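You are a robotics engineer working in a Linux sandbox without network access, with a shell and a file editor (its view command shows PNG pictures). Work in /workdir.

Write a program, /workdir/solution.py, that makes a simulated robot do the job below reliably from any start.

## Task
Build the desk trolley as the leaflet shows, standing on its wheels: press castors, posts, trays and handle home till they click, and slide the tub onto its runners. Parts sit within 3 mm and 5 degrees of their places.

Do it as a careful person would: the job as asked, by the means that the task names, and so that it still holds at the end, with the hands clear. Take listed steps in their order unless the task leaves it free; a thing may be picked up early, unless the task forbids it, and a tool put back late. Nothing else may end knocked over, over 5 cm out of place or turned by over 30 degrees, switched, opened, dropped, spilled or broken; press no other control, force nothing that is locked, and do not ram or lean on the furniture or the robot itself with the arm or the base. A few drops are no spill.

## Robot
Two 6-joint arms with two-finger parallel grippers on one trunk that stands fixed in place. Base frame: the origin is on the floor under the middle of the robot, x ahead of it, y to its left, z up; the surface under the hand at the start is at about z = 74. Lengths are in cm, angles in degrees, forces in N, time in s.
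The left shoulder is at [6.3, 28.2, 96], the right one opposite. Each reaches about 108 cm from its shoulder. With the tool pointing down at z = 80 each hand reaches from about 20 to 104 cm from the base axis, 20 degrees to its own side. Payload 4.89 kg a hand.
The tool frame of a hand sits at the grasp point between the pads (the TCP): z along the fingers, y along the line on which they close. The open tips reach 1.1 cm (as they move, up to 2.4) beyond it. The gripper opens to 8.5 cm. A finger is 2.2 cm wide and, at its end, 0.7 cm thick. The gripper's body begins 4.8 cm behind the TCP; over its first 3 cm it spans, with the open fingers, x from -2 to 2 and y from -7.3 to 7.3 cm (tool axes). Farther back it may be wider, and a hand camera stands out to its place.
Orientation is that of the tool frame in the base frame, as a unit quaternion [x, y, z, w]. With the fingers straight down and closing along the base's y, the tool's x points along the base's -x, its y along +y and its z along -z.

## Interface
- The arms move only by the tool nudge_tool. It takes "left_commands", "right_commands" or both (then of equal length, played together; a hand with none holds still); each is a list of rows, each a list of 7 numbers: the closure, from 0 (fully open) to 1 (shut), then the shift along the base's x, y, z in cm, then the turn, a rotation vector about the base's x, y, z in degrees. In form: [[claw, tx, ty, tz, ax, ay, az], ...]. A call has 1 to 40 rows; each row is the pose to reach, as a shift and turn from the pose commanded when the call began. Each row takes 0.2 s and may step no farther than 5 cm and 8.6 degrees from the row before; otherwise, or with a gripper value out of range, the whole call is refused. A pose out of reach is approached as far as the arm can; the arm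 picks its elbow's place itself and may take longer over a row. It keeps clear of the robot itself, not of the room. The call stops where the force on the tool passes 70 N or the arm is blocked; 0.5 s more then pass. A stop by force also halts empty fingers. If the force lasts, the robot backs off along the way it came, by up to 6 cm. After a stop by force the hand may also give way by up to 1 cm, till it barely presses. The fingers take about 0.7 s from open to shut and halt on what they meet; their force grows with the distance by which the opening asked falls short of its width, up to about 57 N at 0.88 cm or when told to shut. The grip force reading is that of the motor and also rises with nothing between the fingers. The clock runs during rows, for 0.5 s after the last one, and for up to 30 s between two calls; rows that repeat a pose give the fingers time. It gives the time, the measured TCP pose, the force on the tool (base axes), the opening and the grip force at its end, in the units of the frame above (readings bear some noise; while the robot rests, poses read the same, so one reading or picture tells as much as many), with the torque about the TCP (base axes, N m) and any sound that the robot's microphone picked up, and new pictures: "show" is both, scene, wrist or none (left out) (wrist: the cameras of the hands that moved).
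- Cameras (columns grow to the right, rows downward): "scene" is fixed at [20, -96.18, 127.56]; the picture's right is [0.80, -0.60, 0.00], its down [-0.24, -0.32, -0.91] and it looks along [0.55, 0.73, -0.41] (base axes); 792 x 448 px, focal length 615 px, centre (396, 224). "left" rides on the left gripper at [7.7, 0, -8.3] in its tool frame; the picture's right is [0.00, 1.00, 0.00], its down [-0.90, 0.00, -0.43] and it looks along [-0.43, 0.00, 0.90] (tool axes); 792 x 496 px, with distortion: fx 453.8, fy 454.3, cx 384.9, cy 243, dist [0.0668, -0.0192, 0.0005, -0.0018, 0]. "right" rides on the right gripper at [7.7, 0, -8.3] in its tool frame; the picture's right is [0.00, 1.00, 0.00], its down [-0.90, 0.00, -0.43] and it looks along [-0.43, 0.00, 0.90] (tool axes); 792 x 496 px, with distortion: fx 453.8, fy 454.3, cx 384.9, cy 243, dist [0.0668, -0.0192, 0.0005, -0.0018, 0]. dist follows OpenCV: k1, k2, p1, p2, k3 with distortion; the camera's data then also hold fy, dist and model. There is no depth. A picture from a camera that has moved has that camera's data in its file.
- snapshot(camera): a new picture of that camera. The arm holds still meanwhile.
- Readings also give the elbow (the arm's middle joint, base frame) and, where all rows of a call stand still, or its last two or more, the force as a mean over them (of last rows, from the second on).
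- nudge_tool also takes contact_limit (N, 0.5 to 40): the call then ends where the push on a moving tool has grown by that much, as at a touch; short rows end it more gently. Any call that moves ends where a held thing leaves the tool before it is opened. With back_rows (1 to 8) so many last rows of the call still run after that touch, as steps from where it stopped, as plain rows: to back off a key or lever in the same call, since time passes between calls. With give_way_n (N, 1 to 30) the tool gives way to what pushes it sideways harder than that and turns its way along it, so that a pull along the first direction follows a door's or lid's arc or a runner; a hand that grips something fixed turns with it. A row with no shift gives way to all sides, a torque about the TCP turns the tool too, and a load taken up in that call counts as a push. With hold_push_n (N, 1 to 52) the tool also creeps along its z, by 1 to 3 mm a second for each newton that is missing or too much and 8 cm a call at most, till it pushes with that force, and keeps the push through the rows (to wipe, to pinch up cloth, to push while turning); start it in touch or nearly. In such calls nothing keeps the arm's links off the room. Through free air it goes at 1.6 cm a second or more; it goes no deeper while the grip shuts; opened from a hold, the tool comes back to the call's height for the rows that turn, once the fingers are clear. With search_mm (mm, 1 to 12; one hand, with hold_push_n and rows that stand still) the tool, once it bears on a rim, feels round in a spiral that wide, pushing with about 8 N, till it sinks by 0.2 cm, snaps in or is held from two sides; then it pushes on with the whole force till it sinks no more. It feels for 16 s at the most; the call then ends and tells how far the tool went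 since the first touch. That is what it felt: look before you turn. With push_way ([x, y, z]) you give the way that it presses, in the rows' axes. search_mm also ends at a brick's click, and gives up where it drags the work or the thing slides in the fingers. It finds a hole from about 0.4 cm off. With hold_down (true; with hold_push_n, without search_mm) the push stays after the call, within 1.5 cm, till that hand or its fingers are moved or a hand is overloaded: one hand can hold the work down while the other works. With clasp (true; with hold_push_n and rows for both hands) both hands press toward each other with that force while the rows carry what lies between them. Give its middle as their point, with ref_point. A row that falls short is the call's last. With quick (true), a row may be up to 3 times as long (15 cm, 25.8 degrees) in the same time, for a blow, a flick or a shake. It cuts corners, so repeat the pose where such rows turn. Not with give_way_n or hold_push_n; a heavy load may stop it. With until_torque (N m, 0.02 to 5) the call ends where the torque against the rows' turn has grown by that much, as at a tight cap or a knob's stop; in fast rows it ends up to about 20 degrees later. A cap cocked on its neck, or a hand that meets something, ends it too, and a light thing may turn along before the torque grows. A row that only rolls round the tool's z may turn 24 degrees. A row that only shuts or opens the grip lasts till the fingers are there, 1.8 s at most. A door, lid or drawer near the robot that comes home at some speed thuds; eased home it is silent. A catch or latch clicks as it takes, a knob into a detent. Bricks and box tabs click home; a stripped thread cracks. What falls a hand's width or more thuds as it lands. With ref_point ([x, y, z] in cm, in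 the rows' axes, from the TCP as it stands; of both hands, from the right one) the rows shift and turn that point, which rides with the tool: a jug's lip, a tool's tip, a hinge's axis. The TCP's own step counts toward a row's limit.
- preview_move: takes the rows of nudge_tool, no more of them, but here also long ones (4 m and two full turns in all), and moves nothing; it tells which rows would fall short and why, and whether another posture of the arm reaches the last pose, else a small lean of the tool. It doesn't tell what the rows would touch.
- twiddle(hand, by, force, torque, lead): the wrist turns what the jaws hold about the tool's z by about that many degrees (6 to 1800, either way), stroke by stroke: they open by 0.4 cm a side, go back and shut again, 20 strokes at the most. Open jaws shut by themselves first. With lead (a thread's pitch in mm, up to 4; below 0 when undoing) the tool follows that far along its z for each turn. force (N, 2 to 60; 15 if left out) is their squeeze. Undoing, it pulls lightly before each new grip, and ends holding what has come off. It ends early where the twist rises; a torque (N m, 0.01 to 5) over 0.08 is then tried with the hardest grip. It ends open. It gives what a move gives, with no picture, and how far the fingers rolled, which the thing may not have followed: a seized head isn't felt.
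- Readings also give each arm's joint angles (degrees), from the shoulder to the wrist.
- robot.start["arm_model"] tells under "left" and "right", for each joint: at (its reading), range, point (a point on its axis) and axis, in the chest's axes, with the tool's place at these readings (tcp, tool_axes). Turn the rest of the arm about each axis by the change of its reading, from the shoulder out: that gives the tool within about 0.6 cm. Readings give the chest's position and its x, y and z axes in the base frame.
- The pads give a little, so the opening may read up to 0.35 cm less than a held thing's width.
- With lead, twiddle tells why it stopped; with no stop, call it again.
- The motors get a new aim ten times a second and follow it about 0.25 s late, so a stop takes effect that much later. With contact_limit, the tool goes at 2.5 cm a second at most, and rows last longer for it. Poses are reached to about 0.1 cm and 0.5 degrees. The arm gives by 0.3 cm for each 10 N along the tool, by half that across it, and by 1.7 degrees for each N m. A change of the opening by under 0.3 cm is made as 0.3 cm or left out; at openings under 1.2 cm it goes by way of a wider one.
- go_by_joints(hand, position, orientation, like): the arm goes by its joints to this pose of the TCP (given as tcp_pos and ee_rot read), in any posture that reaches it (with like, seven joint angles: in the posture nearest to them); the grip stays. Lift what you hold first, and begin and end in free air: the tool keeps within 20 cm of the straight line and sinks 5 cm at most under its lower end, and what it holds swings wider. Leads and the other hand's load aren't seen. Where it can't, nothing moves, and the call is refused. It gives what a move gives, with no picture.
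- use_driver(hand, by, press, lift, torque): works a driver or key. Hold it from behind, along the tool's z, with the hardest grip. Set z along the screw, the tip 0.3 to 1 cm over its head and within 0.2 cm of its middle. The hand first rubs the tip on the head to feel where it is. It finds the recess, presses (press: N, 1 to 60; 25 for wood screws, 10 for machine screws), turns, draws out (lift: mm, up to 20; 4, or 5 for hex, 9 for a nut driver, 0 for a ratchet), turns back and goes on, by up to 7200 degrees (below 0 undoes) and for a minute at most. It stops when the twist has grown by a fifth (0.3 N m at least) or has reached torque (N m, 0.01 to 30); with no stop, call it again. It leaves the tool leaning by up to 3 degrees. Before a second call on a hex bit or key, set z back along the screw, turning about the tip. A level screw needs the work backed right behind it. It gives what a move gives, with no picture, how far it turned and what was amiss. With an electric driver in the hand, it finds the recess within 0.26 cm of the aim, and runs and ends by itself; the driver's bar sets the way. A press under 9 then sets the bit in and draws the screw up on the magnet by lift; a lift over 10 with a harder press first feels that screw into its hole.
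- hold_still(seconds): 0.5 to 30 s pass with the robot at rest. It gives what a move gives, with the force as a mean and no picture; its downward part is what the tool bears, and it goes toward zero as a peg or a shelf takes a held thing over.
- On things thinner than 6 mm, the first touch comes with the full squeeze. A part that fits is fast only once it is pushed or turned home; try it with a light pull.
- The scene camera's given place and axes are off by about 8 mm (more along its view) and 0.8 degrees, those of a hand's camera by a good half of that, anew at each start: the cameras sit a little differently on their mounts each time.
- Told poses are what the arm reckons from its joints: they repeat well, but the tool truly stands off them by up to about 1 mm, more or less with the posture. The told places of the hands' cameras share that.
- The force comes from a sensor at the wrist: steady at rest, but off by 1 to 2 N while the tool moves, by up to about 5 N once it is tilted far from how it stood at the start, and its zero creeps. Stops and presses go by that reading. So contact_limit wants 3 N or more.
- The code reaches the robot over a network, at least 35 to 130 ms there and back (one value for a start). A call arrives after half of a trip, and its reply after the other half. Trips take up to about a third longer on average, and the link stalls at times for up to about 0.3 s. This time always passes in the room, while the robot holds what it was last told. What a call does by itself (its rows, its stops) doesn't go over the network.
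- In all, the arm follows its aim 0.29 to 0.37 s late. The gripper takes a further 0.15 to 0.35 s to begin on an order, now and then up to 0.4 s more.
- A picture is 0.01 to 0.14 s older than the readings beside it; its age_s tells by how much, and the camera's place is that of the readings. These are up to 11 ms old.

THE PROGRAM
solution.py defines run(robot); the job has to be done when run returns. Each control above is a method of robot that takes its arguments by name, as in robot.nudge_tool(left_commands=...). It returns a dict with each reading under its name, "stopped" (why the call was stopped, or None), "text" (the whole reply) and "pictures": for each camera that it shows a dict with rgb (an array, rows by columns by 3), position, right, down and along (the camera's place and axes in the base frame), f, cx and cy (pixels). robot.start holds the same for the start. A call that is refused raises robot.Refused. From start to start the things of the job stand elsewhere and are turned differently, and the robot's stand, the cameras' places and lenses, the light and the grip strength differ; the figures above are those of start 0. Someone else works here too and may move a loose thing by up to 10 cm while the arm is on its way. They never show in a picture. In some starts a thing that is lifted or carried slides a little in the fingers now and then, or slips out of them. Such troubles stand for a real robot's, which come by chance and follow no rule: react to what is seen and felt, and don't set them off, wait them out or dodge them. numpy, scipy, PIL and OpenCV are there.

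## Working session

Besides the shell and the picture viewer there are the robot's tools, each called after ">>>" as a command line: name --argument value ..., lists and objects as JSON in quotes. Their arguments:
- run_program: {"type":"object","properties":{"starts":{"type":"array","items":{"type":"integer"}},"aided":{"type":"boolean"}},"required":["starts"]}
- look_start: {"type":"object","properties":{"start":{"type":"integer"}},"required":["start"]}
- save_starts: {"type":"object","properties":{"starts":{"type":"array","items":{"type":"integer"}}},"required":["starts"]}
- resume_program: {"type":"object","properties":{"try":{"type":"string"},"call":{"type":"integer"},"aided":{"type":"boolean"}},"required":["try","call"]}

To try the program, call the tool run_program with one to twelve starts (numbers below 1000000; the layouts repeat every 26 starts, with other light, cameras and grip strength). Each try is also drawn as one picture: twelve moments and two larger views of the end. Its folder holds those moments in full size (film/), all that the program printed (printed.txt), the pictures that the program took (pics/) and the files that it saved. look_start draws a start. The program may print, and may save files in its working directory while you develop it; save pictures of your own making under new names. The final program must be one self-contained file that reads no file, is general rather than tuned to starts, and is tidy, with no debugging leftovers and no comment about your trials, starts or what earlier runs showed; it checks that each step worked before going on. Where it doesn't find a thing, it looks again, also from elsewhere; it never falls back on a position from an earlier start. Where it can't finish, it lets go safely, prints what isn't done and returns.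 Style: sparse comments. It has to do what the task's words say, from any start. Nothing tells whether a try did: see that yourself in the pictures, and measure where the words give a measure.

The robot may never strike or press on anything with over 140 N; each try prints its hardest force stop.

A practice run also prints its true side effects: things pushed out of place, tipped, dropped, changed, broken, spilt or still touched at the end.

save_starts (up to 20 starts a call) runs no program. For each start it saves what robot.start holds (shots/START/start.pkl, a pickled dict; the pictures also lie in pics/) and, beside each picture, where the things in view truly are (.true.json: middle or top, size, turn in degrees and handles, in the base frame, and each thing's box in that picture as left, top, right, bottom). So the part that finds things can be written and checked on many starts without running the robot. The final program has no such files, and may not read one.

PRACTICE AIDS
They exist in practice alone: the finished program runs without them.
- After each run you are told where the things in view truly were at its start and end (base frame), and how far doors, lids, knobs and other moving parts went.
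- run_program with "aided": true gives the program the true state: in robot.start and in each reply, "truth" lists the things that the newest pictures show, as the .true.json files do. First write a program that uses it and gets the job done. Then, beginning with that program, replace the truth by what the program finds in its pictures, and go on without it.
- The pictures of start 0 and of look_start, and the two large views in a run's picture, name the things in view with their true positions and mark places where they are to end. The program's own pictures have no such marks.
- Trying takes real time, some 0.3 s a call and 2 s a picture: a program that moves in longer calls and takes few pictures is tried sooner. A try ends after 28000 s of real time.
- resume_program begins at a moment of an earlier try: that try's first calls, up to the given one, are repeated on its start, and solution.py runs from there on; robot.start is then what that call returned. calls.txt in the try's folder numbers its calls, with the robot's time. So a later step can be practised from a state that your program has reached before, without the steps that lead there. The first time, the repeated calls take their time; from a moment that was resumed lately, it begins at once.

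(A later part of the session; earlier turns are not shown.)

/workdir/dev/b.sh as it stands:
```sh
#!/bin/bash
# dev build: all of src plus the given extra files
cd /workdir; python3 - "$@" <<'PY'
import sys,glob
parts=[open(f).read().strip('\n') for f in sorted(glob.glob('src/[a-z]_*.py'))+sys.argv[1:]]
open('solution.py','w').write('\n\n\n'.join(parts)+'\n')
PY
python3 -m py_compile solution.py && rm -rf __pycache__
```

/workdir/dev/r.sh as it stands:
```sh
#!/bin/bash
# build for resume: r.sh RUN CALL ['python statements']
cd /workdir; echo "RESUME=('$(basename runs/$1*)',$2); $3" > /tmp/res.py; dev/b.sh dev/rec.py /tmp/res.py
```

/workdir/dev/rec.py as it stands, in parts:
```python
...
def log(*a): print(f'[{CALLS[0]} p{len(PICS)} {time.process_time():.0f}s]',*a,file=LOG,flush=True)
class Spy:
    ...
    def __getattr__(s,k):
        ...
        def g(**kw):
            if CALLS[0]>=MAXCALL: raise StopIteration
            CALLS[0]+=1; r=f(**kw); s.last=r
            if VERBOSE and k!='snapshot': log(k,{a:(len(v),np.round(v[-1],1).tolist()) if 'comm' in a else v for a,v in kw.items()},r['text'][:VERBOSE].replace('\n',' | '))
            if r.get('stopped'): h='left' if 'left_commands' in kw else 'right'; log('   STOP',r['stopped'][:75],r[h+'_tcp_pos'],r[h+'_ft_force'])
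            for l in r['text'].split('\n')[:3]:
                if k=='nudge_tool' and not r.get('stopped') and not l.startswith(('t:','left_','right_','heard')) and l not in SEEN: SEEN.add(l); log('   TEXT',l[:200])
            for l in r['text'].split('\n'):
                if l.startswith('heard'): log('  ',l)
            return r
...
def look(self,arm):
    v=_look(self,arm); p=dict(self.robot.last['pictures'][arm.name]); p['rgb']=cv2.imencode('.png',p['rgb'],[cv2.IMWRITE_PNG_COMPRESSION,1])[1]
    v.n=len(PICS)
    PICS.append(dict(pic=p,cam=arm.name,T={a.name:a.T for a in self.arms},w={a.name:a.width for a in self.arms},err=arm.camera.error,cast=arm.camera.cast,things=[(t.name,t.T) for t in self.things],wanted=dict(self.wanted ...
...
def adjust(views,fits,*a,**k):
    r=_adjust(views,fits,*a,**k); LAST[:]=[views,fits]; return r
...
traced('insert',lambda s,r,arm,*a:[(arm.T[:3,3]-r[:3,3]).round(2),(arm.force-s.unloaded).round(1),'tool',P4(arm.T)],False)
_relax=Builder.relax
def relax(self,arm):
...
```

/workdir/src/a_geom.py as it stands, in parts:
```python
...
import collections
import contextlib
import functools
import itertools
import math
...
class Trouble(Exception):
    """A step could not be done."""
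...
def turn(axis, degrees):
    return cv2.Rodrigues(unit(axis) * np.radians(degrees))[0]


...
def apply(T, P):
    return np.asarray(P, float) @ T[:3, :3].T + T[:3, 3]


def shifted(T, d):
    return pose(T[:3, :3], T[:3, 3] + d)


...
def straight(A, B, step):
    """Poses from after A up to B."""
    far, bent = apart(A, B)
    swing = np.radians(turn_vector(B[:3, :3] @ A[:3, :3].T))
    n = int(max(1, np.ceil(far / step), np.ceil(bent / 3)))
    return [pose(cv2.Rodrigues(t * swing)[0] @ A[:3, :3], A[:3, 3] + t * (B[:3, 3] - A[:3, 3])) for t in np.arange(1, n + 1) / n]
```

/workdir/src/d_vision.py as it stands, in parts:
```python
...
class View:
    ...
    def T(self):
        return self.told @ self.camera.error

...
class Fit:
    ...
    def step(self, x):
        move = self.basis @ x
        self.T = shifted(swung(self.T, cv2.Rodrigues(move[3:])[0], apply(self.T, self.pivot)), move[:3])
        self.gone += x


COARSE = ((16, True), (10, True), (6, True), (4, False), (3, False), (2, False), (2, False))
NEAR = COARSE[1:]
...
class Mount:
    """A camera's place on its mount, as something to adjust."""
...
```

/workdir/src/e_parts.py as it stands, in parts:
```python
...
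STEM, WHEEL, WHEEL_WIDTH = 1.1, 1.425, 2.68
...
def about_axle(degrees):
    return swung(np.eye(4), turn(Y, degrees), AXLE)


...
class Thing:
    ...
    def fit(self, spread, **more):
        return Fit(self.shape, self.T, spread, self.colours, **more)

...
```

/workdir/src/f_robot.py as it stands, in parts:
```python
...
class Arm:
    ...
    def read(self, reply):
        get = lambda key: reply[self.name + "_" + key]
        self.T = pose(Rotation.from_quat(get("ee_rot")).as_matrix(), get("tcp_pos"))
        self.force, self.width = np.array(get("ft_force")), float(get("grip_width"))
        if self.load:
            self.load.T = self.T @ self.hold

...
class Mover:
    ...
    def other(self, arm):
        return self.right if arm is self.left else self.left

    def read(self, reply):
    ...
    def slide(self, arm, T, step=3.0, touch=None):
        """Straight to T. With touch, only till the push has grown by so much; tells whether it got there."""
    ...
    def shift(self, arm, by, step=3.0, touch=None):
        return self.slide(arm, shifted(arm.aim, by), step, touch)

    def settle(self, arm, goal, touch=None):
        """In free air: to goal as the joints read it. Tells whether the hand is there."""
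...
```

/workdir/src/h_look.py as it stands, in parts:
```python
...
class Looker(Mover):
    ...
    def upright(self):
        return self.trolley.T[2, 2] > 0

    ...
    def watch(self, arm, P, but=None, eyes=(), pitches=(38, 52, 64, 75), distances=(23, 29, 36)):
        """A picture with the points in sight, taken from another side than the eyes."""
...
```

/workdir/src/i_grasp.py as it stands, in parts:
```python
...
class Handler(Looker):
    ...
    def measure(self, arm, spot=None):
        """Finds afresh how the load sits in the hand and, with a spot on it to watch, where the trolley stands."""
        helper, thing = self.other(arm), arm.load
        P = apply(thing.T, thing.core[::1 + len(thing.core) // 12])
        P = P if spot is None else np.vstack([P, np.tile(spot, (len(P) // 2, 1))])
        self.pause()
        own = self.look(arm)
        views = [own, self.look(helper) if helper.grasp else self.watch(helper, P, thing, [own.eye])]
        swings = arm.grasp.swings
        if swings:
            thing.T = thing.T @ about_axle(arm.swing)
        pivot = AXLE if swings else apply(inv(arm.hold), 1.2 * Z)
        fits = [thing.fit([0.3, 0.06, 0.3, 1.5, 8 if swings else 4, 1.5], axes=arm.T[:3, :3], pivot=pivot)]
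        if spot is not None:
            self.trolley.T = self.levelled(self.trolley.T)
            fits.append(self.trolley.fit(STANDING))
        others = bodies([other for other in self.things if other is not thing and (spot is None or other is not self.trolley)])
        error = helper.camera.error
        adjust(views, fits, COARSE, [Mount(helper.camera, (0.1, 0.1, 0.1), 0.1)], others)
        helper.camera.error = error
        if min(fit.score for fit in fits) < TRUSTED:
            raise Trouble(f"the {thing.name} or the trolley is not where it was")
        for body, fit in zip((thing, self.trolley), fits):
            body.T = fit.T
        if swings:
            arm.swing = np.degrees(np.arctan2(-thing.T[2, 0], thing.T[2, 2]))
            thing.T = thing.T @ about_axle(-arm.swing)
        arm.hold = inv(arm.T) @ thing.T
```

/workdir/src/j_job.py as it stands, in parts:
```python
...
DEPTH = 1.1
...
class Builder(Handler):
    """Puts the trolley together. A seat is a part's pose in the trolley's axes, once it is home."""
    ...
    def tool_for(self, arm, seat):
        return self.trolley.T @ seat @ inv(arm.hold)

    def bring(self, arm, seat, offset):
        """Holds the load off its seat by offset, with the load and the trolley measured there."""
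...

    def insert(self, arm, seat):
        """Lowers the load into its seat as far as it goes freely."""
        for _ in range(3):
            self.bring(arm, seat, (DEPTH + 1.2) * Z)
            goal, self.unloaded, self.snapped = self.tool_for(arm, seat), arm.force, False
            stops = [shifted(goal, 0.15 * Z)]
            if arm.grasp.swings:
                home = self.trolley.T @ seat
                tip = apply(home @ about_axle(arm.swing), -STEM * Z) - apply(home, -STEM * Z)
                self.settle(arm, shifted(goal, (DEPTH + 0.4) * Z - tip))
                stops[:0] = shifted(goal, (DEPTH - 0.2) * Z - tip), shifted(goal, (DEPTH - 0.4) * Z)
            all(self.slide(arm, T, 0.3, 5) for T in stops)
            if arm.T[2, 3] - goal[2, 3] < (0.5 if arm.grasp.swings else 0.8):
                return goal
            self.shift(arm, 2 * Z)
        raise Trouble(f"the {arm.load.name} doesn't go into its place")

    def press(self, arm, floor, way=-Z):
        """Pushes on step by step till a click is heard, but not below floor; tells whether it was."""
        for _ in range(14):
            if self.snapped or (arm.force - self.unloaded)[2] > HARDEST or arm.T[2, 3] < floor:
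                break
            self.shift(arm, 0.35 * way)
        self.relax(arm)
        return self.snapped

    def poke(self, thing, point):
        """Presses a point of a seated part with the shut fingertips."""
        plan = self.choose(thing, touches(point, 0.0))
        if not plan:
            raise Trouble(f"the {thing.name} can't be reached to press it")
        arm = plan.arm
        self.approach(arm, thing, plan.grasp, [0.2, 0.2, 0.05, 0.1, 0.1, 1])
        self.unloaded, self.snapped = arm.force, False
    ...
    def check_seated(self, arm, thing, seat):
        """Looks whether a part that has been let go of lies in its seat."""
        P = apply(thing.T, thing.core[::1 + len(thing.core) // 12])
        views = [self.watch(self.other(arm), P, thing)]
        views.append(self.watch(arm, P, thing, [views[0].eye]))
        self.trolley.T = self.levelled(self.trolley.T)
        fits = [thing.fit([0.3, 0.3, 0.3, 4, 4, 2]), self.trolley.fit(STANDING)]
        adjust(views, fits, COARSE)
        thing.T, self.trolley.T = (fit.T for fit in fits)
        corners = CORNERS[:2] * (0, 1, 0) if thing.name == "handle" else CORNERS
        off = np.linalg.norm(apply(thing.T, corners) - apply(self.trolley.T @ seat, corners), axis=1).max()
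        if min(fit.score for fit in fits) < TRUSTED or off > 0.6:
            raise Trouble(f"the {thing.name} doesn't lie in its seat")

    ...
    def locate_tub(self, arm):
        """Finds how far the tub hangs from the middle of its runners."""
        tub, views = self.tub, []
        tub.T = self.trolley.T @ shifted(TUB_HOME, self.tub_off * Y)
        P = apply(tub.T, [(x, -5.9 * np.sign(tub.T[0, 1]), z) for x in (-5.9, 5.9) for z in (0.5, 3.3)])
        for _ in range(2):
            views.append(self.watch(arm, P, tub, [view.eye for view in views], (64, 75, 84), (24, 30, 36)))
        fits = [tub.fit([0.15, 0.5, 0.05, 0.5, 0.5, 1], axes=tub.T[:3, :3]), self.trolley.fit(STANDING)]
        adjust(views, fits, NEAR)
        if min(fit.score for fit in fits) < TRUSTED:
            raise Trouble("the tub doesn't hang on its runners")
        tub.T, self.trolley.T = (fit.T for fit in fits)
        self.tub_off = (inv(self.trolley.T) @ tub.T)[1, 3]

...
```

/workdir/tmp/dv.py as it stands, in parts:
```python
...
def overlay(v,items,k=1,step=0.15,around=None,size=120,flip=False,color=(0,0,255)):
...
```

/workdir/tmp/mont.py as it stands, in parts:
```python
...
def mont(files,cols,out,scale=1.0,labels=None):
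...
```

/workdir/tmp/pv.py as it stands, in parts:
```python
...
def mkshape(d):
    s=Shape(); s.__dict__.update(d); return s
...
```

```bash
cd /workdir && python3 - <<'EOF'
def sub(p,a,b):
    s=open(p).read(); assert a in s,(p,a); open(p,'w').write(s.replace(a,b))
sub('src/a_geom.py','import contextlib\n','import contextlib\nimport copy\n')
p='src/d_vision.py'
sub(p,'''        self.gone += x
''','''        self.gone += x
''')
s=open(p).read()
s+='''

def unpinned(views):
    """Mounts that let each view shift a little by itself, so that it tells only how things stand to each other."""
    for view in views:
        view.camera = copy.copy(view.camera)
    return [Mount(view.camera, (0.2, 0.2, 0.2), 0.2) for view in views]
'''
open(p,'w').write(s)
p='src/i_grasp.py'
sub(p,'''        own = self.look(arm)
        views = [own, self.look(helper) if helper.grasp else self.watch(helper, P, thing, [own.eye])]
''','''        views = [self.look(arm)]
        if helper.grasp:
            views.append(self.look(helper))
        elif spot is not None and thing.name in ("shelf", "top", "handle"):
            for _ in range(2):
                views.append(self.watch(helper, P, thing, [view.eye for view in views[1:]], (64, 75, 84)))
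        else:
            views.append(self.watch(helper, P, thing, [views[0].eye]))
''')
sub(p,'''        error = helper.camera.error
        adjust(views, fits, COARSE, [Mount(helper.camera, (0.1, 0.1, 0.1), 0.1)], others)
        helper.camera.error = error
''','''        adjust(views, fits, COARSE, unpinned(views[1:]), others)
''')
p='src/j_job.py'
s=open(p).read()
a=s.index('    def insert(self, arm, seat):'); b=s.index('    def press(self')
s=s[:a]+'''    def insert(self, arm, seat):
        """Lowers the load into its seat as far as it goes freely; gives the tool's pose for when it is home."""
        for _ in range(4):
            self.bring(arm, seat, (DEPTH + 1.0) * Z)
            self.unloaded, self.snapped = arm.force, False
            if (self.thread if arm.grasp.swings else self.probe)(arm, seat):
                return self.tool_for(arm, seat)
            self.shift(arm, 1.5 * Z)
        raise Trouble(f"the {arm.load.name} doesn't go into its place")

    def thread(self, arm, seat):
        """Sets the tip of a hanging castor in its hole, then brings the stem upright."""
        goal, home = self.tool_for(arm, seat), self.trolley.T @ seat
        tip = apply(home @ about_axle(arm.swing), -STEM * Z) - apply(home, -STEM * Z)
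        self.settle(arm, shifted(goal, (DEPTH + 0.4) * Z - tip))
        for by in ((DEPTH - 0.2) * Z - tip, (DEPTH - 0.4) * Z, 0.15 * Z):
            if not self.slide(arm, shifted(goal, by), 0.3, 5):
                break
        return arm.T[2, 3] - goal[2, 3] < 0.5

    def probe(self, arm, seat):
        """Dips the load into its seat; where it meets the rim, again a little aside."""
        goal, first = self.tool_for(arm, seat), self.random.uniform(0, 360)
        for aside in [0 * X] + [turn(Z, first + 60 * k) @ (0.09 * X) for k in range(6)]:
            over, dipped = (shifted(goal, aside + height * Z) for height in (DEPTH + 0.4, 0.65))
            up = shifted(arm.aim, max(over[2, 3] - arm.aim[2, 3], 0) * Z)
            self.follow(arm, [up, up, over, over, *straight(over, dipped, 0.2), dipped], contact_limit=14)
            if arm.T[2, 3] - goal[2, 3] < 0.78 or (arm.force - self.unloaded)[2] < 2.5 and arm.T[2, 3] - goal[2, 3] < 0.92:
                self.slide(arm, shifted(goal, aside + 0.15 * Z), 0.2, 8)
                return True
        return False

'''+s[b:]
s=s.replace('''        adjust(views, fits, COARSE)
        thing.T, self.trolley.T = (fit.T for fit in fits)''','''        adjust(views, fits, COARSE, unpinned(views[1:]))
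        thing.T, self.trolley.T = (fit.T for fit in fits)''')
s=s.replace('or off > 0.6:','or off > 1.15:')
s=s.replace('        adjust(views, fits, NEAR)\n','        adjust(views, fits, NEAR, unpinned(views))\n')
open(p,'w').write(s)
p='dev/rec.py'
sub(p,"_relax=Builder.relax","""_follow=Builder.follow
def follow(self,arm,poses,**k):
    r=_follow(self,arm,poses,**k)
    if k.get('contact_limit')==14: log('   dip',(arm.T[:3,3]-poses[-1][:3,3]+(0,0,.65)).round(2),(arm.force-self.unloaded).round(1))
    return r
Builder.follow=follow
_relax=Builder.relax""")
sub(p,"r['stopped'][:75]","r['stopped'].replace('stopped in ','').replace('the force on the tool changed by as much as was asked','touch')[:38]")
EOF
dev/r.sh 037 489 'MAXCALL=950'
```

```text
(no output)
```

>>> resume_program --try "037_start0" --call 489

```text
start 0: the program ran to its end; ended at 1643 s after 461 calls; force stops 0; side effects: dt post5 is still touched; picture: runs/039_start0/film.png
truly, at the start (base frame, cm): desk trolley base middle [81.5, -11.5, 75.3], turned -90.0 degrees; small hanging tub middle [68.2, -46.8, 75.8], turned -91.0 degrees; small castor middle [65.5, -22.8, 74.7], turned -5.0 degrees; small castor middle [68.9, -17.8, 74.7], turned -5.0 degrees; small castor middle [84.4, -33.4, 74.7], turned 143.0 degrees; small castor middle [63.6, -16.3, 74.7], turned -46.0 degrees; short post middle [64.3, 33.3, 79.5], turned -92.0 degrees; short post middle [64.1, 28.3, 79.5], turned -92.0 degrees; short post middle [63.9, 23.3, 79.5], turned -92.0 degrees; short post middle [63.7, 18.3, 79.5], turned -92.0 degrees; desk trolley shelf middle [92.6, 27.0, 75.3], turned -26.0 degrees; desk trolley top middle [93.9, -50.8, 75.8], turned 162.0 degrees; small push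 handle middle [74.6, 7.1, 78.3], turned -94.0 degrees; short post middle [69.7, 33.1, 79.5], turned -92.0 degrees; short post middle [69.5, 28.1, 79.5], turned -92.0 degrees; short post middle [69.3, 23.1, 79.5], turned -92.0 degrees
truly, at the end (base frame, cm): desk trolley base middle [68.1, -7.4, 80.4], turned 96.0 degrees; small hanging tub middle [68.2, -46.8, 75.8], turned -91.0 degrees; small castor middle [63.4, -17.1, 78.2], turned -129.0 degrees; small castor middle [72.8, 2.3, 78.2], turned 52.0 degrees; small castor middle [74.7, -16.0, 78.2], turned -40.0 degrees; short post middle [72.8, 2.3, 85.4], turned -131.0 degrees; short post middle [63.4, -17.2, 95.5], turned -12.0 degrees; short post middle [63.9, 23.3, 79.5], turned -92.0 degrees; short post middle [74.8, -15.9, 95.5], turned 124.0 degrees; desk trolley shelf middle [68.1, -7.4, 90.5], turned -84.0 degrees; desk trolley top middle [93.9, -50.8, 75.8], turned 162.0 degrees; small push handle middle [74.6, 7.1, 78.3], turned -94.0 degrees; short post middle [80.3, 0.0, 78.9], turned -45.0 degrees; short post middle [61.5, 1.2, 85.4], turned -12.0 degrees; short post middle [74.7, -16.0, 85.4], turned -27.0 degrees; short post middle [63.4, -17.1, 85.4], turned -148.0 degrees
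truly, parts that move: small castor hood turns from 0 (shut) to 360 (open) degrees: 27 at the start, -165 to 233.8 on the way, 79.1 at the end; small castor hood turns from 0 (shut) to 360 (open) degrees: 27 at the start, 22.5 to 45.7 on the way, 45.7 at the end; small castor wheel turns from 0 (shut) to 360 (open) degrees: -68.4 at the start, -194 to 92.8 on the way, -186.8 at the end; small castor hood turns from 0 (shut) to 360 (open) degrees: 226.1 at the start, 226.1 to 236.1 on the way, 236.1 at the end; small castor hood turns from 0 (shut) to 360 (open) degrees: -164.2 at the start, -170.7 to -164.2 on the way, -170.4 at the end; small castor hood turns from 0 (shut) to 360 (open) degrees: -158.2 at the start, -170.2 to -158 on the way, -170.2 at the end; small castor hood turns from 0 (shut) to 360 (open) degrees: 232.4 at the start, 231.2 to 239.9 on the way, 239.4 at the end; small castor hood turns from 0 (shut) to 360 (open) degrees: 12.1 at the start, 12.1 to 12.1 on the way, 12.1 at the end
the post doesn't go into its place; looking again
the post doesn't go into its place; looking again
the post doesn't go into its place; looking again
```

```bash
cd /workdir; cut -c1-190 runs/039*/log.txt | grep -v "seize ->\|heard: snap\|== step" | head -120
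```

```text
[489 p0 2s] mount_tray shelf 1
[498 p1 2s]    approach -> left shelf(92.67 26.90 74.08 y153.9 t0.4) G(w0.6 o3.0 c0.29) tool (95.39 32.92 77.59 y-26.1 t175.5) pics [0] scores [0.83]
[511 p4 3s]    measure -> shelf(68.50 -7.08 92.53 y95.2 t0.3) base(68.75 -7.13 79.08 y-84.7 t0.0) hold [-0.31  6.52  3.44]  pics [1, 2, 3] scores [0.54, 0.66]
[515 p4 3s]    dip [0.02 0.03 0.59] [-0.2  0.7  0.3]
[516 p4 3s]    insert -> [0.04 0.01 0.29] [-0.8  0.3  3.9] tool (75.31 -6.55 92.91 y-85.3 t174.8)
[516 p4 3s]    relax (75.31 -6.55 92.91 y-85.3 t174.8) [-0.8  0.3  3.9] False
[524 p6 4s]    check_seated -> (0.02 -0.07 0.32 y0.5 t0.2) pics [4, 5] scores [0.59, 0.67]
[524 p6 4s] poke shelf(68.73 -7.12 89.51 y94.7 t0.2) [0.   0.   0.55]
[532 p7 4s]    approach -> left shelf(68.84 -7.10 89.40 y94.8 t0.1) G(w0.0 o0.0 c0.00) tool (68.84 -7.08 92.96 y-85.2 t179.8) pics [6] scores [0.85]
[539 p7 4s]    relax (68.94 -7.16 91.95 y-85.4 t179.3) [-1.1 -0.6 25.6] True
[541 p7 4s] mount_post [9.2 5.7 0. ] 1
[550 p8 4s]    approach -> left post(69.64 33.12 75.88 y0.3 t0.2) G(w2.0 o3.6 c0.17) tool (69.61 33.20 83.26 y105.2 t160.0) pics [7] scores [0.64]
[561 p10 5s]    measure -> post(74.95 -15.87 95.21 y94.3 t0.5) base(68.73 -7.38 79.13 y-85.2 t0.0) hold [ 2.48 -0.11  6.87]  pics [8, 9] scores [0.59, 0.78]
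[565 p10 5s]    dip [-0.   -0.07  0.9 ] [-0.1 -0.2  6.1]
[566 p10 5s]    dip [-0.01 -0.    0.91] [-0.3 -0.1  5.8]
[567 p10 5s]    dip [0.   0.02 0.94] [0.1 0.1 5.8]
[568 p10 5s]    dip [-0.01 -0.05  0.95] [-0.1  0.1  5.2]
[569 p10 5s]    dip [-0.03 -0.02  0.95] [0.3 0.4 5.6]
[570 p10 5s]    dip [-0.01 -0.04  0.94] [0.2 0.1 5.7]
[571 p10 5s]    dip [0.03 0.02 0.94] [-0.2 -0.2  4.9]
[577 p12 6s]    measure -> post(75.17 -15.99 95.10 y95.1 t0.7) base(68.63 -7.39 79.15 y-85.2 t0.0) hold [ 2.46 -0.09  6.94]  pics [10, 11] scores [0.64, 0.79]
[581 p12 6s]    dip [ 0.03 -0.02  0.87] [-0.1  0.4  4.7]
[582 p12 6s]    dip [ 0.03 -0.03  0.89] [0.3 0.5 4.7]
[583 p12 6s]    dip [ 0.05 -0.02  0.89] [0.4 0.1 5. ]
[584 p12 6s]    dip [0.03 0.02 0.89] [0.4 0.3 4.3]
[585 p12 6s]    dip [ 0.02 -0.04  0.85] [0.2 0.4 4.9]
[586 p12 6s]    dip [ 0.03 -0.01  0.85] [0.2 0.4 4.7]
[587 p12 6s]    dip [ 0.03 -0.02  0.86] [0.3 0.2 5.2]
[593 p14 6s]    measure -> post(75.09 -16.11 95.13 y95.1 t0.9) base(68.53 -7.37 79.14 y-85.2 t0.0) hold [ 2.46 -0.09  6.91]  pics [12, 13] scores [0.64, 0.77]
[597 p14 6s]    dip [-0.    0.02  0.91] [0.2 0.  5.1]
[598 p14 6s]    dip [ 0.01 -0.02  0.93] [-0.2  0.2  4.2]
[599 p14 6s]    dip [-0.02  0.01  0.91] [-0.4 -0.2  4. ]
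[600 p14 6s]    dip [-0.01  0.01  0.92] [0.1 0.3 4.9]
[601 p14 6s]    dip [ 0.02 -0.04  0.93] [-0.1  0.2  5.2]
[602 p14 6s]    dip [0.   0.05 0.97] [-0.2  0.2  4.2]
[603 p14 6s]    dip [-0.03 -0.    0.93] [-0.3  0.4  4.6]
[609 p16 7s]    measure -> post(74.99 -16.07 95.15 y94.7 t0.3) base(68.49 -7.42 79.14 y-85.5 t0.0) hold [ 2.48 -0.1   6.91]  pics [14, 15] scores [0.66, 0.78]
[613 p16 7s]    dip [-0.07 -0.01  0.9 ] [ 0.1 -0.3  5.3]
[614 p16 7s]    dip [-0.01 -0.03  0.87] [ 0.  -0.5  5.5]
[615 p16 7s]    dip [-0.05 -0.03  0.87] [-0.1 -0.2  4.8]
[616 p16 7s]    dip [ 0.04 -0.01  0.86] [0.  0.2 5. ]
[617 p16 7s]    dip [0.02 0.02 0.86] [-0.1 -0.1  5.3]
[618 p16 7s]    dip [0.   0.04 0.85] [0.5 0.4 5.7]
[619 p16 7s]    dip [-0.   -0.01  0.88] [0.1 0.4 5.1]
[620 p16 7s] !! insert the post doesn't go into its place pics [14, 15] scores [0.66, 0.78]
[620 p16 7s] recover
[620 p16 7s] put_aside left
[620 p16 7s] set_down left (83.40 -11.99 75.16 y0.3 t0.2)
[623 p16 7s]    relax (83.61 -12.16 82.66 y105.4 t161.7) [-0.2 -0.1  3.7] False
[655 p28 11s]    take_stock -> base(68.67 -7.39 79.14 y-85.9 t0.1) top(93.81 -50.80 75.11 y162.1 t0.1) tub(68.10 -46.76 74.07 y89.4 t0.4) handle(74.57 8.32 75.91 y-94.2 t0.4) 3 4
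[655 p28 11s] mount_post [9.2 5.7 0. ] 1
[664 p29 11s]    approach -> right post(63.56 18.25 75.84 y0.4 t0.2) G(w2.0 o3.6 c0.17) tool (63.62 18.27 83.21 y-149.9 t160.6) pics [28] scores [0.76]
[674 p31 12s]    measure -> post(74.88 -16.27 95.17 y-146.0 t1.0) base(68.58 -7.39 79.14 y-85.8 t0.1) hold [ 2.34 -0.14  6.99]  pics [29, 30] scores [0.62, 0.78]
[678 p31 12s]    dip [0.03 0.01 0.71] [0.7 0.3 0.7]
[679 p31 12s]    insert -> [0.02 0.01 0.2 ] [1.1 0.4 0.9] tool (75.02 -16.03 99.42 y63.3 t160.7)
[683 p31 12s]    relax (75.02 -15.95 99.18 y64.0 t160.6) [-0.5  0.5 22.3] True
[686 p31 12s] mount_post [ 9.2 -5.7  0. ] 1
[696 p32 12s]    approach -> left post(63.90 28.31 75.84 y0.5 t0.2) G(w2.0 o3.6 c0.17) tool (63.96 28.33 83.22 y135.9 t160.1) pics [31] scores [0.82]
[706 p34 13s]    measure -> post(63.71 -17.00 95.15 y79.4 t0.5) base(68.48 -7.41 79.11 y-85.7 t0.1) hold [ 2.46 -0.08  6.96]  pics [32, 33] scores [0.57, 0.77]
[710 p34 13s]    dip [ 0.01 -0.08  0.7 ] [-0.1 -0.1 -0.1]
[711 p34 13s]    insert -> [ 0.01 -0.1   0.15] [ 0.  -0.2  0.1] tool (63.49 -17.04 99.35 y-145.4 t161.0)
[714 p34 13s]    relax (63.46 -17.05 99.19 y-145.4 t160.5) [-0.2  0.4 15.1] True
[717 p34 13s] mount_post [-9.2  5.7  0. ] 1
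[727 p35 13s]    approach -> right post(83.46 -12.22 75.35 y0.7 t0.2) G(w2.0 o3.6 c0.17) tool (83.50 -12.25 82.78 y75.9 t160.3) pics [34] scores [0.45]
[737 p37 14s]    measure -> post(73.42 2.41 95.13 y49.4 t0.1) base(68.48 -7.39 79.12 y-85.8 t0.1) hold [ 2.83 -0.    6.97]  pics [35, 36] scores [0.65, 0.77]
[741 p37 14s]    dip [-0.08  0.    0.92] [-0.8  0.5  4. ]
[742 p37 14s]    dip [0.   0.04 0.86] [-0.4  0.   4.3]
[743 p37 14s]    dip [-0.05  0.01  0.89] [-0.5  0.1  5.8]
[744 p37 14s]    dip [-0.05 -0.06  0.9 ] [ 0.1 -0.3  5. ]
[745 p37 14s]    dip [-0.03  0.04  0.91] [-0.1 -0.7  4.8]
[746 p37 14s]    dip [-0.03 -0.01  0.9 ] [ 0.  -1.1  3.9]
[747 p37 14s]    dip [-0.02  0.02  0.89] [-0.3  0.1  4.2]
[753 p39 15s]    measure -> post(73.36 2.24 95.09 y49.6 t0.3) base(68.38 -7.42 79.12 y-86.2 t0.1) hold [ 2.91 -0.04  7.02]  pics [37, 38] scores [0.65, 0.74]
[757 p39 15s]    dip [0.03 0.   0.87] [ 0.  -0.1  3.5]
[758 p39 15s]    dip [0.03 0.05 0.86] [ 0.8 -0.4  3.2]
[759 p39 15s]    dip [-0.01  0.02  0.87] [ 0.2 -1.   3.3]
[760 p39 15s]    dip [ 0.   -0.    0.87] [ 0.6 -0.7  3. ]
[761 p39 15s]    dip [0.02 0.1  0.87] [ 0.2 -1.6  2.9]
[762 p39 15s]    dip [0.01 0.04 0.86] [ 0.8 -1.   3.5]
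[763 p39 15s]    dip [0.   0.07 0.85] [ 0.1 -1.   3.1]
[769 p41 15s]    measure -> post(73.42 2.18 95.13 y48.7 t0.5) base(68.31 -7.39 79.11 y-85.9 t0.0) hold [ 2.9  -0.07  7.04]  pics [39, 40] scores [0.65, 0.72]
[773 p41 15s]    dip [0.02 0.06 0.89] [ 0.4 -0.7  3.2]
[774 p41 15s]    dip [-0.    0.06  0.88] [ 0.  -0.9  3.3]
[775 p41 15s]    dip [-0.    0.08  0.89] [ 0.7 -0.4  3. ]
[776 p41 15s]    dip [0.01 0.1  0.89] [-1.  -0.2  3. ]
[777 p41 15s]    dip [0.05 0.06 0.87] [-0.5 -0.9  3.5]
[778 p41 15s]    dip [-0.04  0.06  0.86] [ 0.3 -0.7  2.9]
[779 p41 15s]    dip [-0.03  0.05  0.88] [-0.2 -0.4  4. ]
[785 p43 16s]    measure -> post(73.29 2.27 95.21 y49.1 t0.3) base(68.25 -7.45 79.10 y-85.8 t0.0) hold [ 2.9  -0.05  7.03]  pics [41, 42] scores [0.63, 0.75]
[789 p43 16s]    dip [-0.06  0.02  0.86] [-0.1 -0.3  4. ]
[790 p43 16s]    dip [-0.02  0.03  0.89] [ 0.  -1.   4.4]
[791 p43 16s]    dip [-0.01  0.04  0.84] [ 0.1 -0.1  4.3]
[792 p43 16s]    dip [-0.06 -0.    0.86] [-0.4 -0.2  4.2]
[793 p43 16s]    dip [-0.08  0.04  0.86] [-0.2  0.1  3.9]
[794 p43 16s]    dip [-0.07  0.05  0.86] [-0.4 -0.2  3.9]
[795 p43 16s]    dip [-0.07 -0.01  0.88] [ 0.  -0.6  4.3]
[796 p43 16s] !! insert the post doesn't go into its place pics [41, 42] scores [0.63, 0.75]
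[796 p43 16s] recover
[796 p43 16s] put_aside right
[796 p43 16s] set_down right (83.39 0.01 75.16 y45.7 t0.2)
[800 p43 17s]    relax (83.63 -0.19 82.78 y121.0 t159.8) [0.2 0.5 0.8] False
[830 p55 20s]    take_stock -> base(68.16 -7.59 79.12 y-85.7 t0.1) top(93.79 -50.80 75.12 y162.1 t0.1) tub(68.15 -46.78 74.07 y89.4 t0.4) handle(74.56 8.34 75.91 y-94.1 t0.4) 3 2
[830 p55 20s] mount_post [-9.2  5.7  0. ] 1
[837 p56 20s]    approach -> left post(83.41 -0.12 75.19 y45.8 t0.2) G(w2.0 o3.6 c0.17) tool (83.32 -0.09 82.62 y61.0 t160.4) pics [55] scores [0.4]
[847 p58 21s]    measure -> post(72.90 2.06 95.20 y124.9 t0.3) base(68.10 -7.63 79.04 y-85.6 t0.0) hold [ 2.71 -0.05  6.9 ]  pics [56, 57] scores [0.56, 0.8]
[851 p58 21s]    dip [0.04 0.05 0.89] [-0.2  0.2  5. ]
[852 p58 21s]    dip [0.05 0.04 0.91] [-0.2 -0.2  4.4]
[853 p58 21s]    dip [0.04 0.09 0.9 ] [-0.1  0.2  4.3]
[854 p58 21s]    dip [0.04 0.06 0.91] [0.2 0.1 4.8]
[855 p58 21s]    dip [0.06 0.05 0.89] [ 0.  -0.3  4.7]
[856 p58 21s]    dip [0.04 0.04 0.9 ] [-0.2  0.   4.5]
[857 p58 21s]    dip [0.03 0.03 0.94] [-0.2 -0.1  4.2]
[863 p60 21s]    measure -> post(73.02 1.99 95.03 y124.9 t1.7) base(68.11 -7.58 79.05 y-85.5 t0.1) hold [ 2.68 -0.07  6.92]  pics [58, 59] scores [0.63, 0.8]
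[867 p60 21s]    dip [ 0.01 -0.01  0.89] [ 0.2 -0.1  4.8]
[868 p60 21s]    dip [ 0.05 -0.06  0.9 ] [-0.1  0.   4.8]
[869 p60 21s]    dip [ 0.02 -0.04  0.89] [ 0.2 -0.3  5. ]
[870 p60 21s]    dip [ 0.03 -0.07  0.91] [0.1 0.2 4.5]
[871 p60 21s]    dip [-0.01 -0.02  0.87] [0.3 0.3 5.5]
[872 p60 21s]    dip [ 0.06 -0.03  0.88] [-0.1 -0.2  5.6]
[873 p60 21s]    dip [ 0.02 -0.03  0.87] [0.2 0.  5.2]
```

```bash
cd /workdir && cat > tmp/v1.py <<'EOF'
from pv import *
run=sys.argv[1]; ims=[]
for n in map(int,sys.argv[2:]):
    v=view(run,n); fits=[(mkshape(s),T) for s,T,_ in v.d['fits'][-2:]]
    c=apply(fits[0][1],(0,0,-1.3))
    ims.append(overlay(v,fits,3,0.1,c,190,flip=True))
mont(ims,3,'/workdir/tmp/a.png',0.9,labels=sys.argv[2:])
EOF
cd tmp; python3 v1.py 039 8 9 11 35 36 30
```

```text
(no output)
```

View /workdir/tmp/a.png

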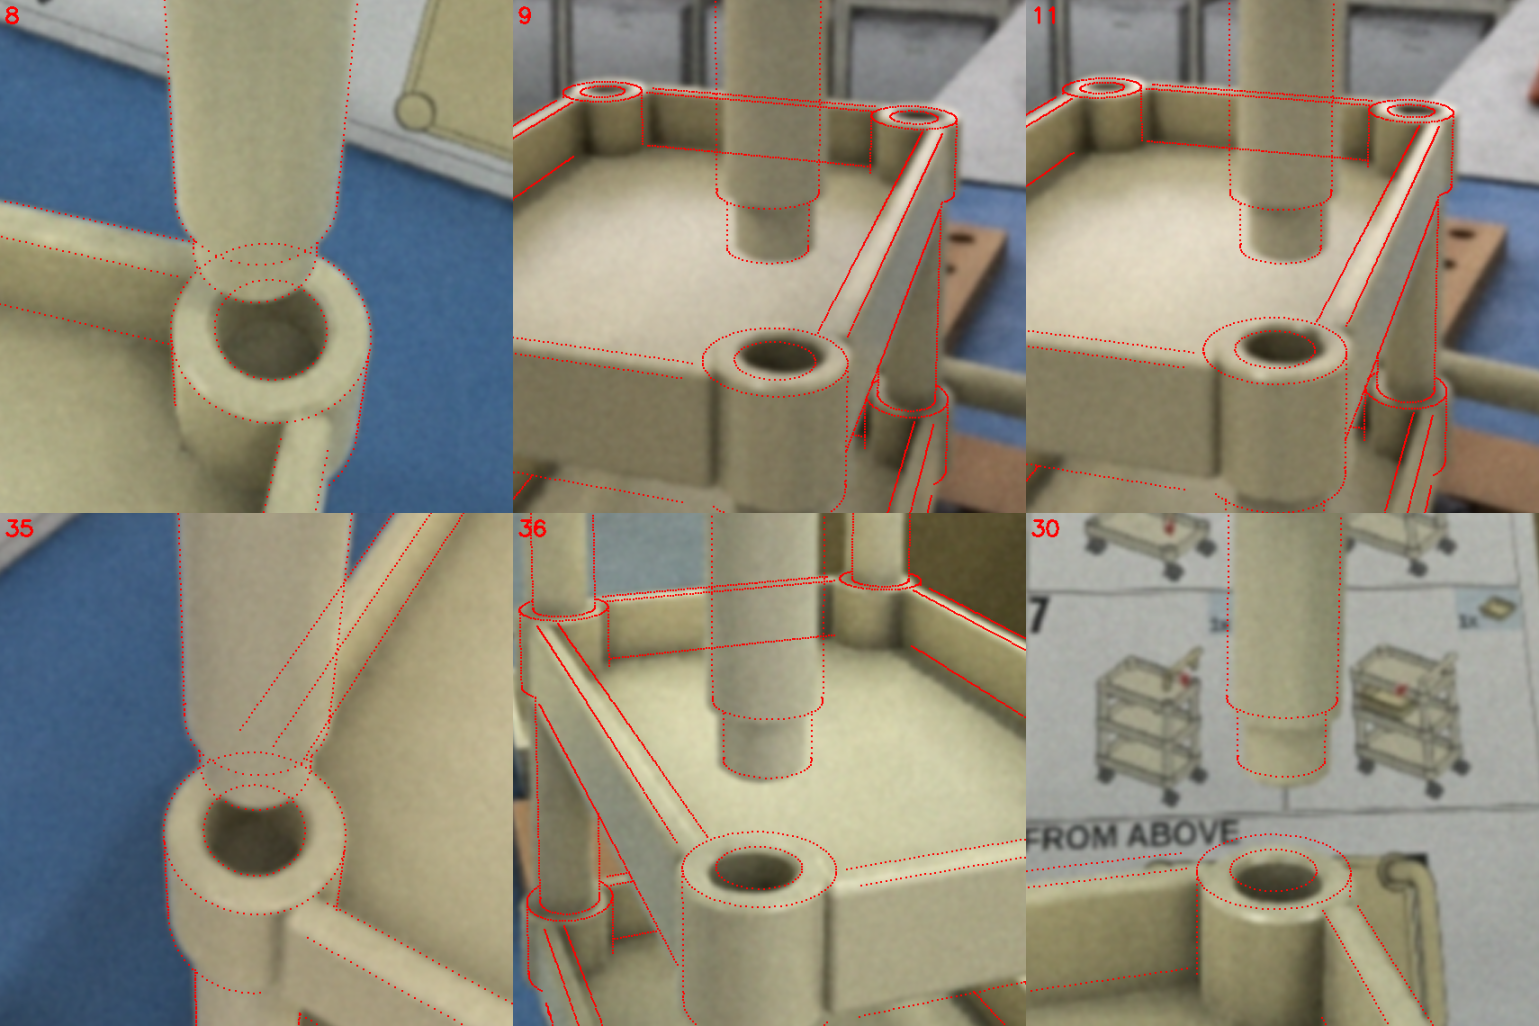

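```bash
cd /workdir && cat > dev/s5.py <<'EOF'
_insert=Builder.insert
def insert(self,arm,seat):
    if arm.load.name!='post': return _insert(self,arm,seat)
    for off in [(0.35,0),(0,0.2),(0,-0.2),(0.2,0),(-0.2,0),(0,0)]:
        self.bring(arm,seat,2.1*Z)
        goal=shifted(self.tool_for(arm,seat),(*off,0))
        self.settle(arm,shifted(goal,1.5*Z)); f0=arm.force; out=[]
        for h in (1.1,0.9,0.7,0.5,0.3,0.1,-0.1):
            self.slide(arm,shifted(goal,h*Z),0.2); out.append('%.1f: %s %s'%(h,(arm.T[:3,3]-goal[:3,3]).round(2),(arm.force-f0).round(1)))
            if h==0.7: self.look(self.other(arm))
            if arm.T[2,3]-goal[2,3]<0.75: break
        log('OFF',off,'\n     '+'\n     '.join(out[1:]))
        self.slide(arm,shifted(goal,1.0*Z),0.2); log((arm.force-f0).round(1)); self.slide(arm,shifted(goal,2.1*Z),0.3); log((arm.force-f0).round(1))
    raise StopIteration
Builder.insert=insert
EOF
echo "RESUME=('037_start0',489)" > /tmp/res.py; dev/b.sh dev/rec.py /tmp/res.py dev/s5.py
```

```text
(no output)
```

>>> resume_program --try "037_start0" --call 489

```text
start 0: the program ran to its end; ended at 1210 s after 275 calls; force stops 1, the hardest at 71 N; side effects: dt post4 is still touched; picture: runs/040_start0/film.png
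truly, at the start (base frame, cm): desk trolley base middle [81.5, -11.5, 75.3], turned -90.0 degrees; small hanging tub middle [68.2, -46.8, 75.8], turned -91.0 degrees; small castor middle [65.5, -22.8, 74.7], turned -5.0 degrees; small castor middle [68.9, -17.8, 74.7], turned -5.0 degrees; small castor middle [84.4, -33.4, 74.7], turned 143.0 degrees; small castor middle [63.6, -16.3, 74.7], turned -46.0 degrees; short post middle [64.3, 33.3, 79.5], turned -92.0 degrees; short post middle [64.1, 28.3, 79.5], turned -92.0 degrees; short post middle [63.9, 23.3, 79.5], turned -92.0 degrees; short post middle [63.7, 18.3, 79.5], turned -92.0 degrees; desk trolley shelf middle [92.6, 27.0, 75.3], turned -26.0 degrees; desk trolley top middle [93.9, -50.8, 75.8], turned 162.0 degrees; small push handle middle [74.6, 7.1, 78.3], turned -94.0 degrees; short post middle [69.7, 33.1, 79.5], turned -92.0 degrees; short post middle [69.5, 28.1, 79.5], turned -92.0 degrees; short post middle [69.3, 23.1, 79.5], turned -92.0 degrees
truly, at the end (base frame, cm): desk trolley base middle [74.6, -4.0, 80.4], turned 78.0 degrees; small hanging tub middle [68.2, -46.8, 75.8], turned -91.0 degrees; short post middle [64.1, 28.3, 79.5], turned -92.0 degrees; short post middle [63.9, 23.3, 79.5], turned -92.0 degrees; short post middle [78.2, -14.2, 97.5], turned 150.0 degrees; desk trolley shelf middle [74.6, -4.0, 90.5], turned -102.0 degrees; desk trolley top middle [93.9, -50.8, 75.8], turned 162.0 degrees; small push handle middle [74.4, 8.8, 78.3], turned -104.0 degrees; short post middle [86.7, -19.9, 75.0], turned -8.0 degrees; short post middle [71.0, 6.2, 85.4], turned -30.0 degrees; short post middle [78.2, -14.3, 85.4], turned -45.0 degrees; short post middle [67.0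, -11.8, 85.4], turned -166.0 degrees; small castor hood middle [78.3, -13.5, 76.2], turned to -134.3 degrees (shut 0.0, open 360.0); small castor wheel middle [78.4, -13.4, 75.5], turned to -72.9 degrees (shut 0.0, open 360.0); small castor hood middle [67.8, -11.8, 76.2], turned to 212.1 degrees (shut 0.0, open 360.0); small castor wheel middle [67.9, -11.8, 75.5], turned to 50.5 degrees (shut 0.0, open 360.0)
truly, parts that move: small castor hood turns from 0 (shut) to 360 (open) degrees: 27 at the start, -168.3 to 27 on the way, -118.8 at the end; small castor hood turns from 0 (shut) to 360 (open) degrees: 27 at the start, 27 to 27 on the way, 27 at the end; small castor wheel turns from 0 (shut) to 360 (open) degrees: -68.4 at the start, -272.2 to 337.6 on the way, -72.9 at the end; small castor hood turns from 0 (shut) to 360 (open) degrees: 226.1 at the start, 225.9 to 227 on the way, 226 at the end; small castor hood turns from 0 (shut) to 360 (open) degrees: -164.2 at the start, -166.4 to -162.6 on the way, -166.4 at the end; small castor hood turns from 0 (shut) to 360 (open) degrees: 21.7 at the start, 21.7 to 21.7 on the way, 21.7 at the end; small castor hood turns from 0 (shut) to 360 (open) degrees: 225.7 at the start, 224.3 to 225.9 on the way, 225 at the end; small castor hood turns from 0 (shut) to 360 (open) degrees: -165.4 at the start, -168.6 to -165.4 on the way, -165.5 at the end
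the post or the trolley is not where it was; looking again
the arm met something on its way; looking again
```

```bash
cd /workdir; cut -c1-170 runs/040*/log.txt | grep -v "seize ->\|heard: snap\|== step" | tail -n +11 | head -80
```

```text
[541 p7 4s] mount_post [9.2 5.7 0. ] 1
[550 p8 4s]    approach -> left post(69.65 32.85 75.90 y0.3 t0.3) G(w2.0 o3.6 c0.17) tool (69.71 32.78 83.23 y105.2 t160.2) pics [7] scores [0.41]
[561 p10 6s]    measure -> post(74.91 -15.80 95.18 y80.2 t1.4) base(68.71 -7.35 79.16 y-84.7 t0.0) hold [ 2.78 -0.06  6.76]  pics [8, 9] scores [0.55, 0.76]
[575 p11 6s] OFF (0.35, 0) 
     0.9: [-0.   -0.05  1.23] [0.5 0.3 5.7]
     0.7: [-0.01 -0.06  1.21] [0.2 0.5 8.5]
     0.5: [-0.02 -0.08  1.2 ] [ 0.2  0.6 11.6]
     0.3: [-0.01 -0.1   1.2 ] [ 0.4  0.7 14.7]
     0.1: [-0.   -0.11  1.19] [ 0.3  0.8 17.8]
     -0.1: [-0.04 -0.05  1.18] [ 0.9  0.5 21. ]
[576 p11 6s] [-0.2 -0.3  4.4]
[577 p11 6s] [ 0.4 -0.1  0. ]
[582 p13 7s]    measure -> post(75.20 -16.06 95.23 y80.5 t0.6) base(68.70 -7.31 79.12 y-84.9 t0.0) hold [ 2.76 -0.08  6.78]  pics [11, 12] scores [0.63, 0.76]
[594 p14 7s] OFF (0, 0.2) 
     0.9: [ 0.04 -0.04  1.02] [0.4 0.  3.6]
     0.7: [ 0.04 -0.01  0.96] [0.4 0.2 4.8]
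     0.5: [ 0.02 -0.03  0.87] [0.3 0.3 6.8]
     0.3: [-0.01 -0.01  0.68] [0.5 0.5 7.2]
[595 p14 7s] [ 0.3  0.1 -1.9]
[596 p14 7s] [ 0.   0.1 -2.1]
[601 p16 7s] !! measure the post or the trolley is not where it was pics [14, 15] scores [0.64, 0.29]
[601 p16 7s] recover
[601 p16 7s] put_aside left
[601 p16 8s] set_down left (83.40 -11.98 75.16 y0.3 t0.3)
[603 p16 8s]    STOP row 7 (left hand): the force on the to [83.74, -12.19, 90.25] [0.3, -1.0, 0.7]
[603 p16 8s]    travel left (75.49 -15.81 102.39 y-175.5 t160.4) -> (83.62 -12.28 85.97 y104.8 t160.6) [1.89 1.46] other (78.97 -26.33 104.00 y-69.0 t125.8)
[603 p16 8s] !! set_down the arm met something on its way pics [14, 15] scores [0.64, 0.29]
[603 p16 8s] recover
[603 p16 8s] put_aside left
[603 p16 8s] set_down left (83.40 -11.98 75.16 y0.3 t0.3)
[605 p16 8s]    SHORT left (83.74 -12.19 90.25 y105.4 t160.0) -> (83.62 -12.28 85.97 y104.8 t160.6) at (83.52 -12.06 90.01 y105.6 t160.5) other (78.87 -26.27 104.09 y-68.
[606 p16 8s]    STOP row 3 (left hand): touch; the commande [83.77, -12.11, 90.05] [-0.1, -0.8, 4.7]
[606 p16 8s]    relax (83.77 -12.11 90.05 y105.8 t160.4) [ 0.  -0.4  4.8] True
[637 p28 18s]    take_stock -> base(74.40 -3.94 79.12 y-102.9 t0.0) top(93.78 -50.79 75.11 y162.1 t0.1) tub(68.13 -46.80 74.08 y89.5 t0.4) post(87.10 -16.27 75.03 y-132.6
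[637 p28 18s] mount_post [9.2 5.7 0. ] 1
[645 p29 18s]    approach -> left post(63.54 18.06 75.84 y0.3 t0.3) G(w2.0 o3.6 c0.17) tool (63.50 18.05 83.09 y-150.0 t160.2) pics [28] scores [0.83]
[655 p31 19s]    measure -> post(77.97 -14.44 95.08 y-117.9 t1.1) base(74.35 -3.88 79.09 y-102.7 t0.0) hold [ 2.2  -0.03  6.9 ]  pics [29, 30] scores [0.6, 0.83]
[669 p32 19s] OFF (0.35, 0) 
     0.9: [-0.07  0.06  1.27] [0.  0.  5.3]
     0.7: [-0.06  0.06  1.25] [-0.1  0.   8.7]
     0.5: [-0.05  0.06  1.24] [-0.3  0.1 11.8]
     0.3: [-0.03  0.06  1.23] [-0.4  0.1 14.9]
     0.1: [-0.02  0.06  1.22] [-0.4  0.2 18.3]
     -0.1: [0.   0.08 1.21] [-0.5  0.1 21.4]
[670 p32 19s] [ 0.4 -0.1  4.3]
[671 p32 19s] [ 0.1  0.1 -0.2]
[676 p34 19s]    measure -> post(77.80 -14.09 95.11 y-117.3 t0.8) base(74.41 -3.86 79.08 y-102.6 t0.0) hold [ 2.23 -0.07  6.93]  pics [32, 33] scores [0.62, 0.84]
[690 p35 19s] OFF (0, 0.2) 
     0.9: [ 0.01 -0.01  1.23] [-0.7 -0.3  4.5]
     0.7: [ 0.02 -0.01  1.22] [-0.7 -0.6  7.6]
     0.5: [ 0.04 -0.01  1.21] [-0.7 -0.5 11. ]
     0.3: [0.01 0.02 1.21] [-0.5 -0.7 14.1]
     0.1: [0.01 0.02 1.2 ] [-0.6 -0.8 17.1]
     -0.1: [0.01 0.03 1.2 ] [-0.6 -0.8 20.4]
[691 p35 19s] [-0.5 -0.6  3.2]
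[692 p35 19s] [-0.5  0.2 -0.7]
[697 p37 20s]    measure -> post(77.99 -13.99 95.10 y-117.5 t0.5) base(74.39 -3.82 79.09 y-102.3 t0.0) hold [ 2.27 -0.02  6.9 ]  pics [35, 36] scores [0.64, 0.84]
[707 p38 20s] OFF (0, -0.2) 
     0.9: [-0.02 -0.    0.85] [-0.1  0.1  0.1]
     0.7: [-0.01  0.03  0.62] [-0.1  0.1  0. ]
[708 p38 20s] [ 0.1 -0.3 -0.4]
[709 p38 20s] [-0.3  0.2 -0.9]
[714 p40 21s]    measure -> post(77.99 -14.07 95.03 y-117.6 t0.4) base(74.41 -3.97 79.09 y-102.2 t0.0) hold [ 2.25 -0.05  6.92]  pics [38, 39] scores [0.63, 0.83]
[724 p41 21s] OFF (0.2, 0) 
     0.9: [-0.05 -0.05  0.86] [-0.2 -0.3  0.3]
     0.7: [-0.06 -0.07  0.66] [0.1 0.  0.2]
[725 p41 21s] [ 0.1 -0.3 -0.1]
[726 p41 21s] [-0.5 -0.5 -0.4]
[731 p43 21s]    measure -> post(78.01 -14.18 95.05 y-117.1 t0.4) base(74.51 -4.00 79.09 y-101.9 t0.0) hold [ 2.27 -0.02  6.95]  pics [41, 42] scores [0.64, 0.83]
[745 p44 21s] OFF (-0.2, 0) 
     0.9: [-0.03  0.05  1.21] [-0.3 -0.4  6. ]
     0.7: [-0.03  0.06  1.2 ] [-0.6 -0.3  8.9]
     0.5: [-0.02  0.05  1.19] [-0.9 -0.3 12.3]
     0.3: [-0.02  0.07  1.18] [-0.9 -0.3 15.2]
     0.1: [-0.02  0.08  1.18] [-0.9 -0.1 18.1]
     -0.1: [-0.02  0.09  1.17] [-0.7 -0.1 21.8]
[746 p44 21s] [-0.9  0.2  3.7]
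[747 p44 21s] [-0.5  0.1 -0.4]
[752 p46 22s]    measure -> post(78.20 -14.14 95.07 y-117.1 t0.3) base(74.55 -3.98 79.07 y-101.8 t0.0) hold [ 2.25 -0.05  6.92]  pics [44, 45] scores [0.62, 0.84]
[762 p47 22s] OFF (0, 0) 
```

```bash
cd /workdir
cat > tmp/v2.py <<'EOF'
from pv import *
ims=[]
for a in sys.argv[1:]:
    run,n=a.split(':'); v=view(run,int(n)); fits=[(mkshape(s),T) for s,T,_ in v.d['fits'][-1:]]
    ims.append(overlay(v,fits,1,0.15,flip=True)[60:460,200:600])
mont(ims,4,'/workdir/tmp/a.png',1,labels=sys.argv[1:])
EOF
cd tmp; python3 v2.py 039:34 039:55 040:7 039:31
```

```text
(no output)
```

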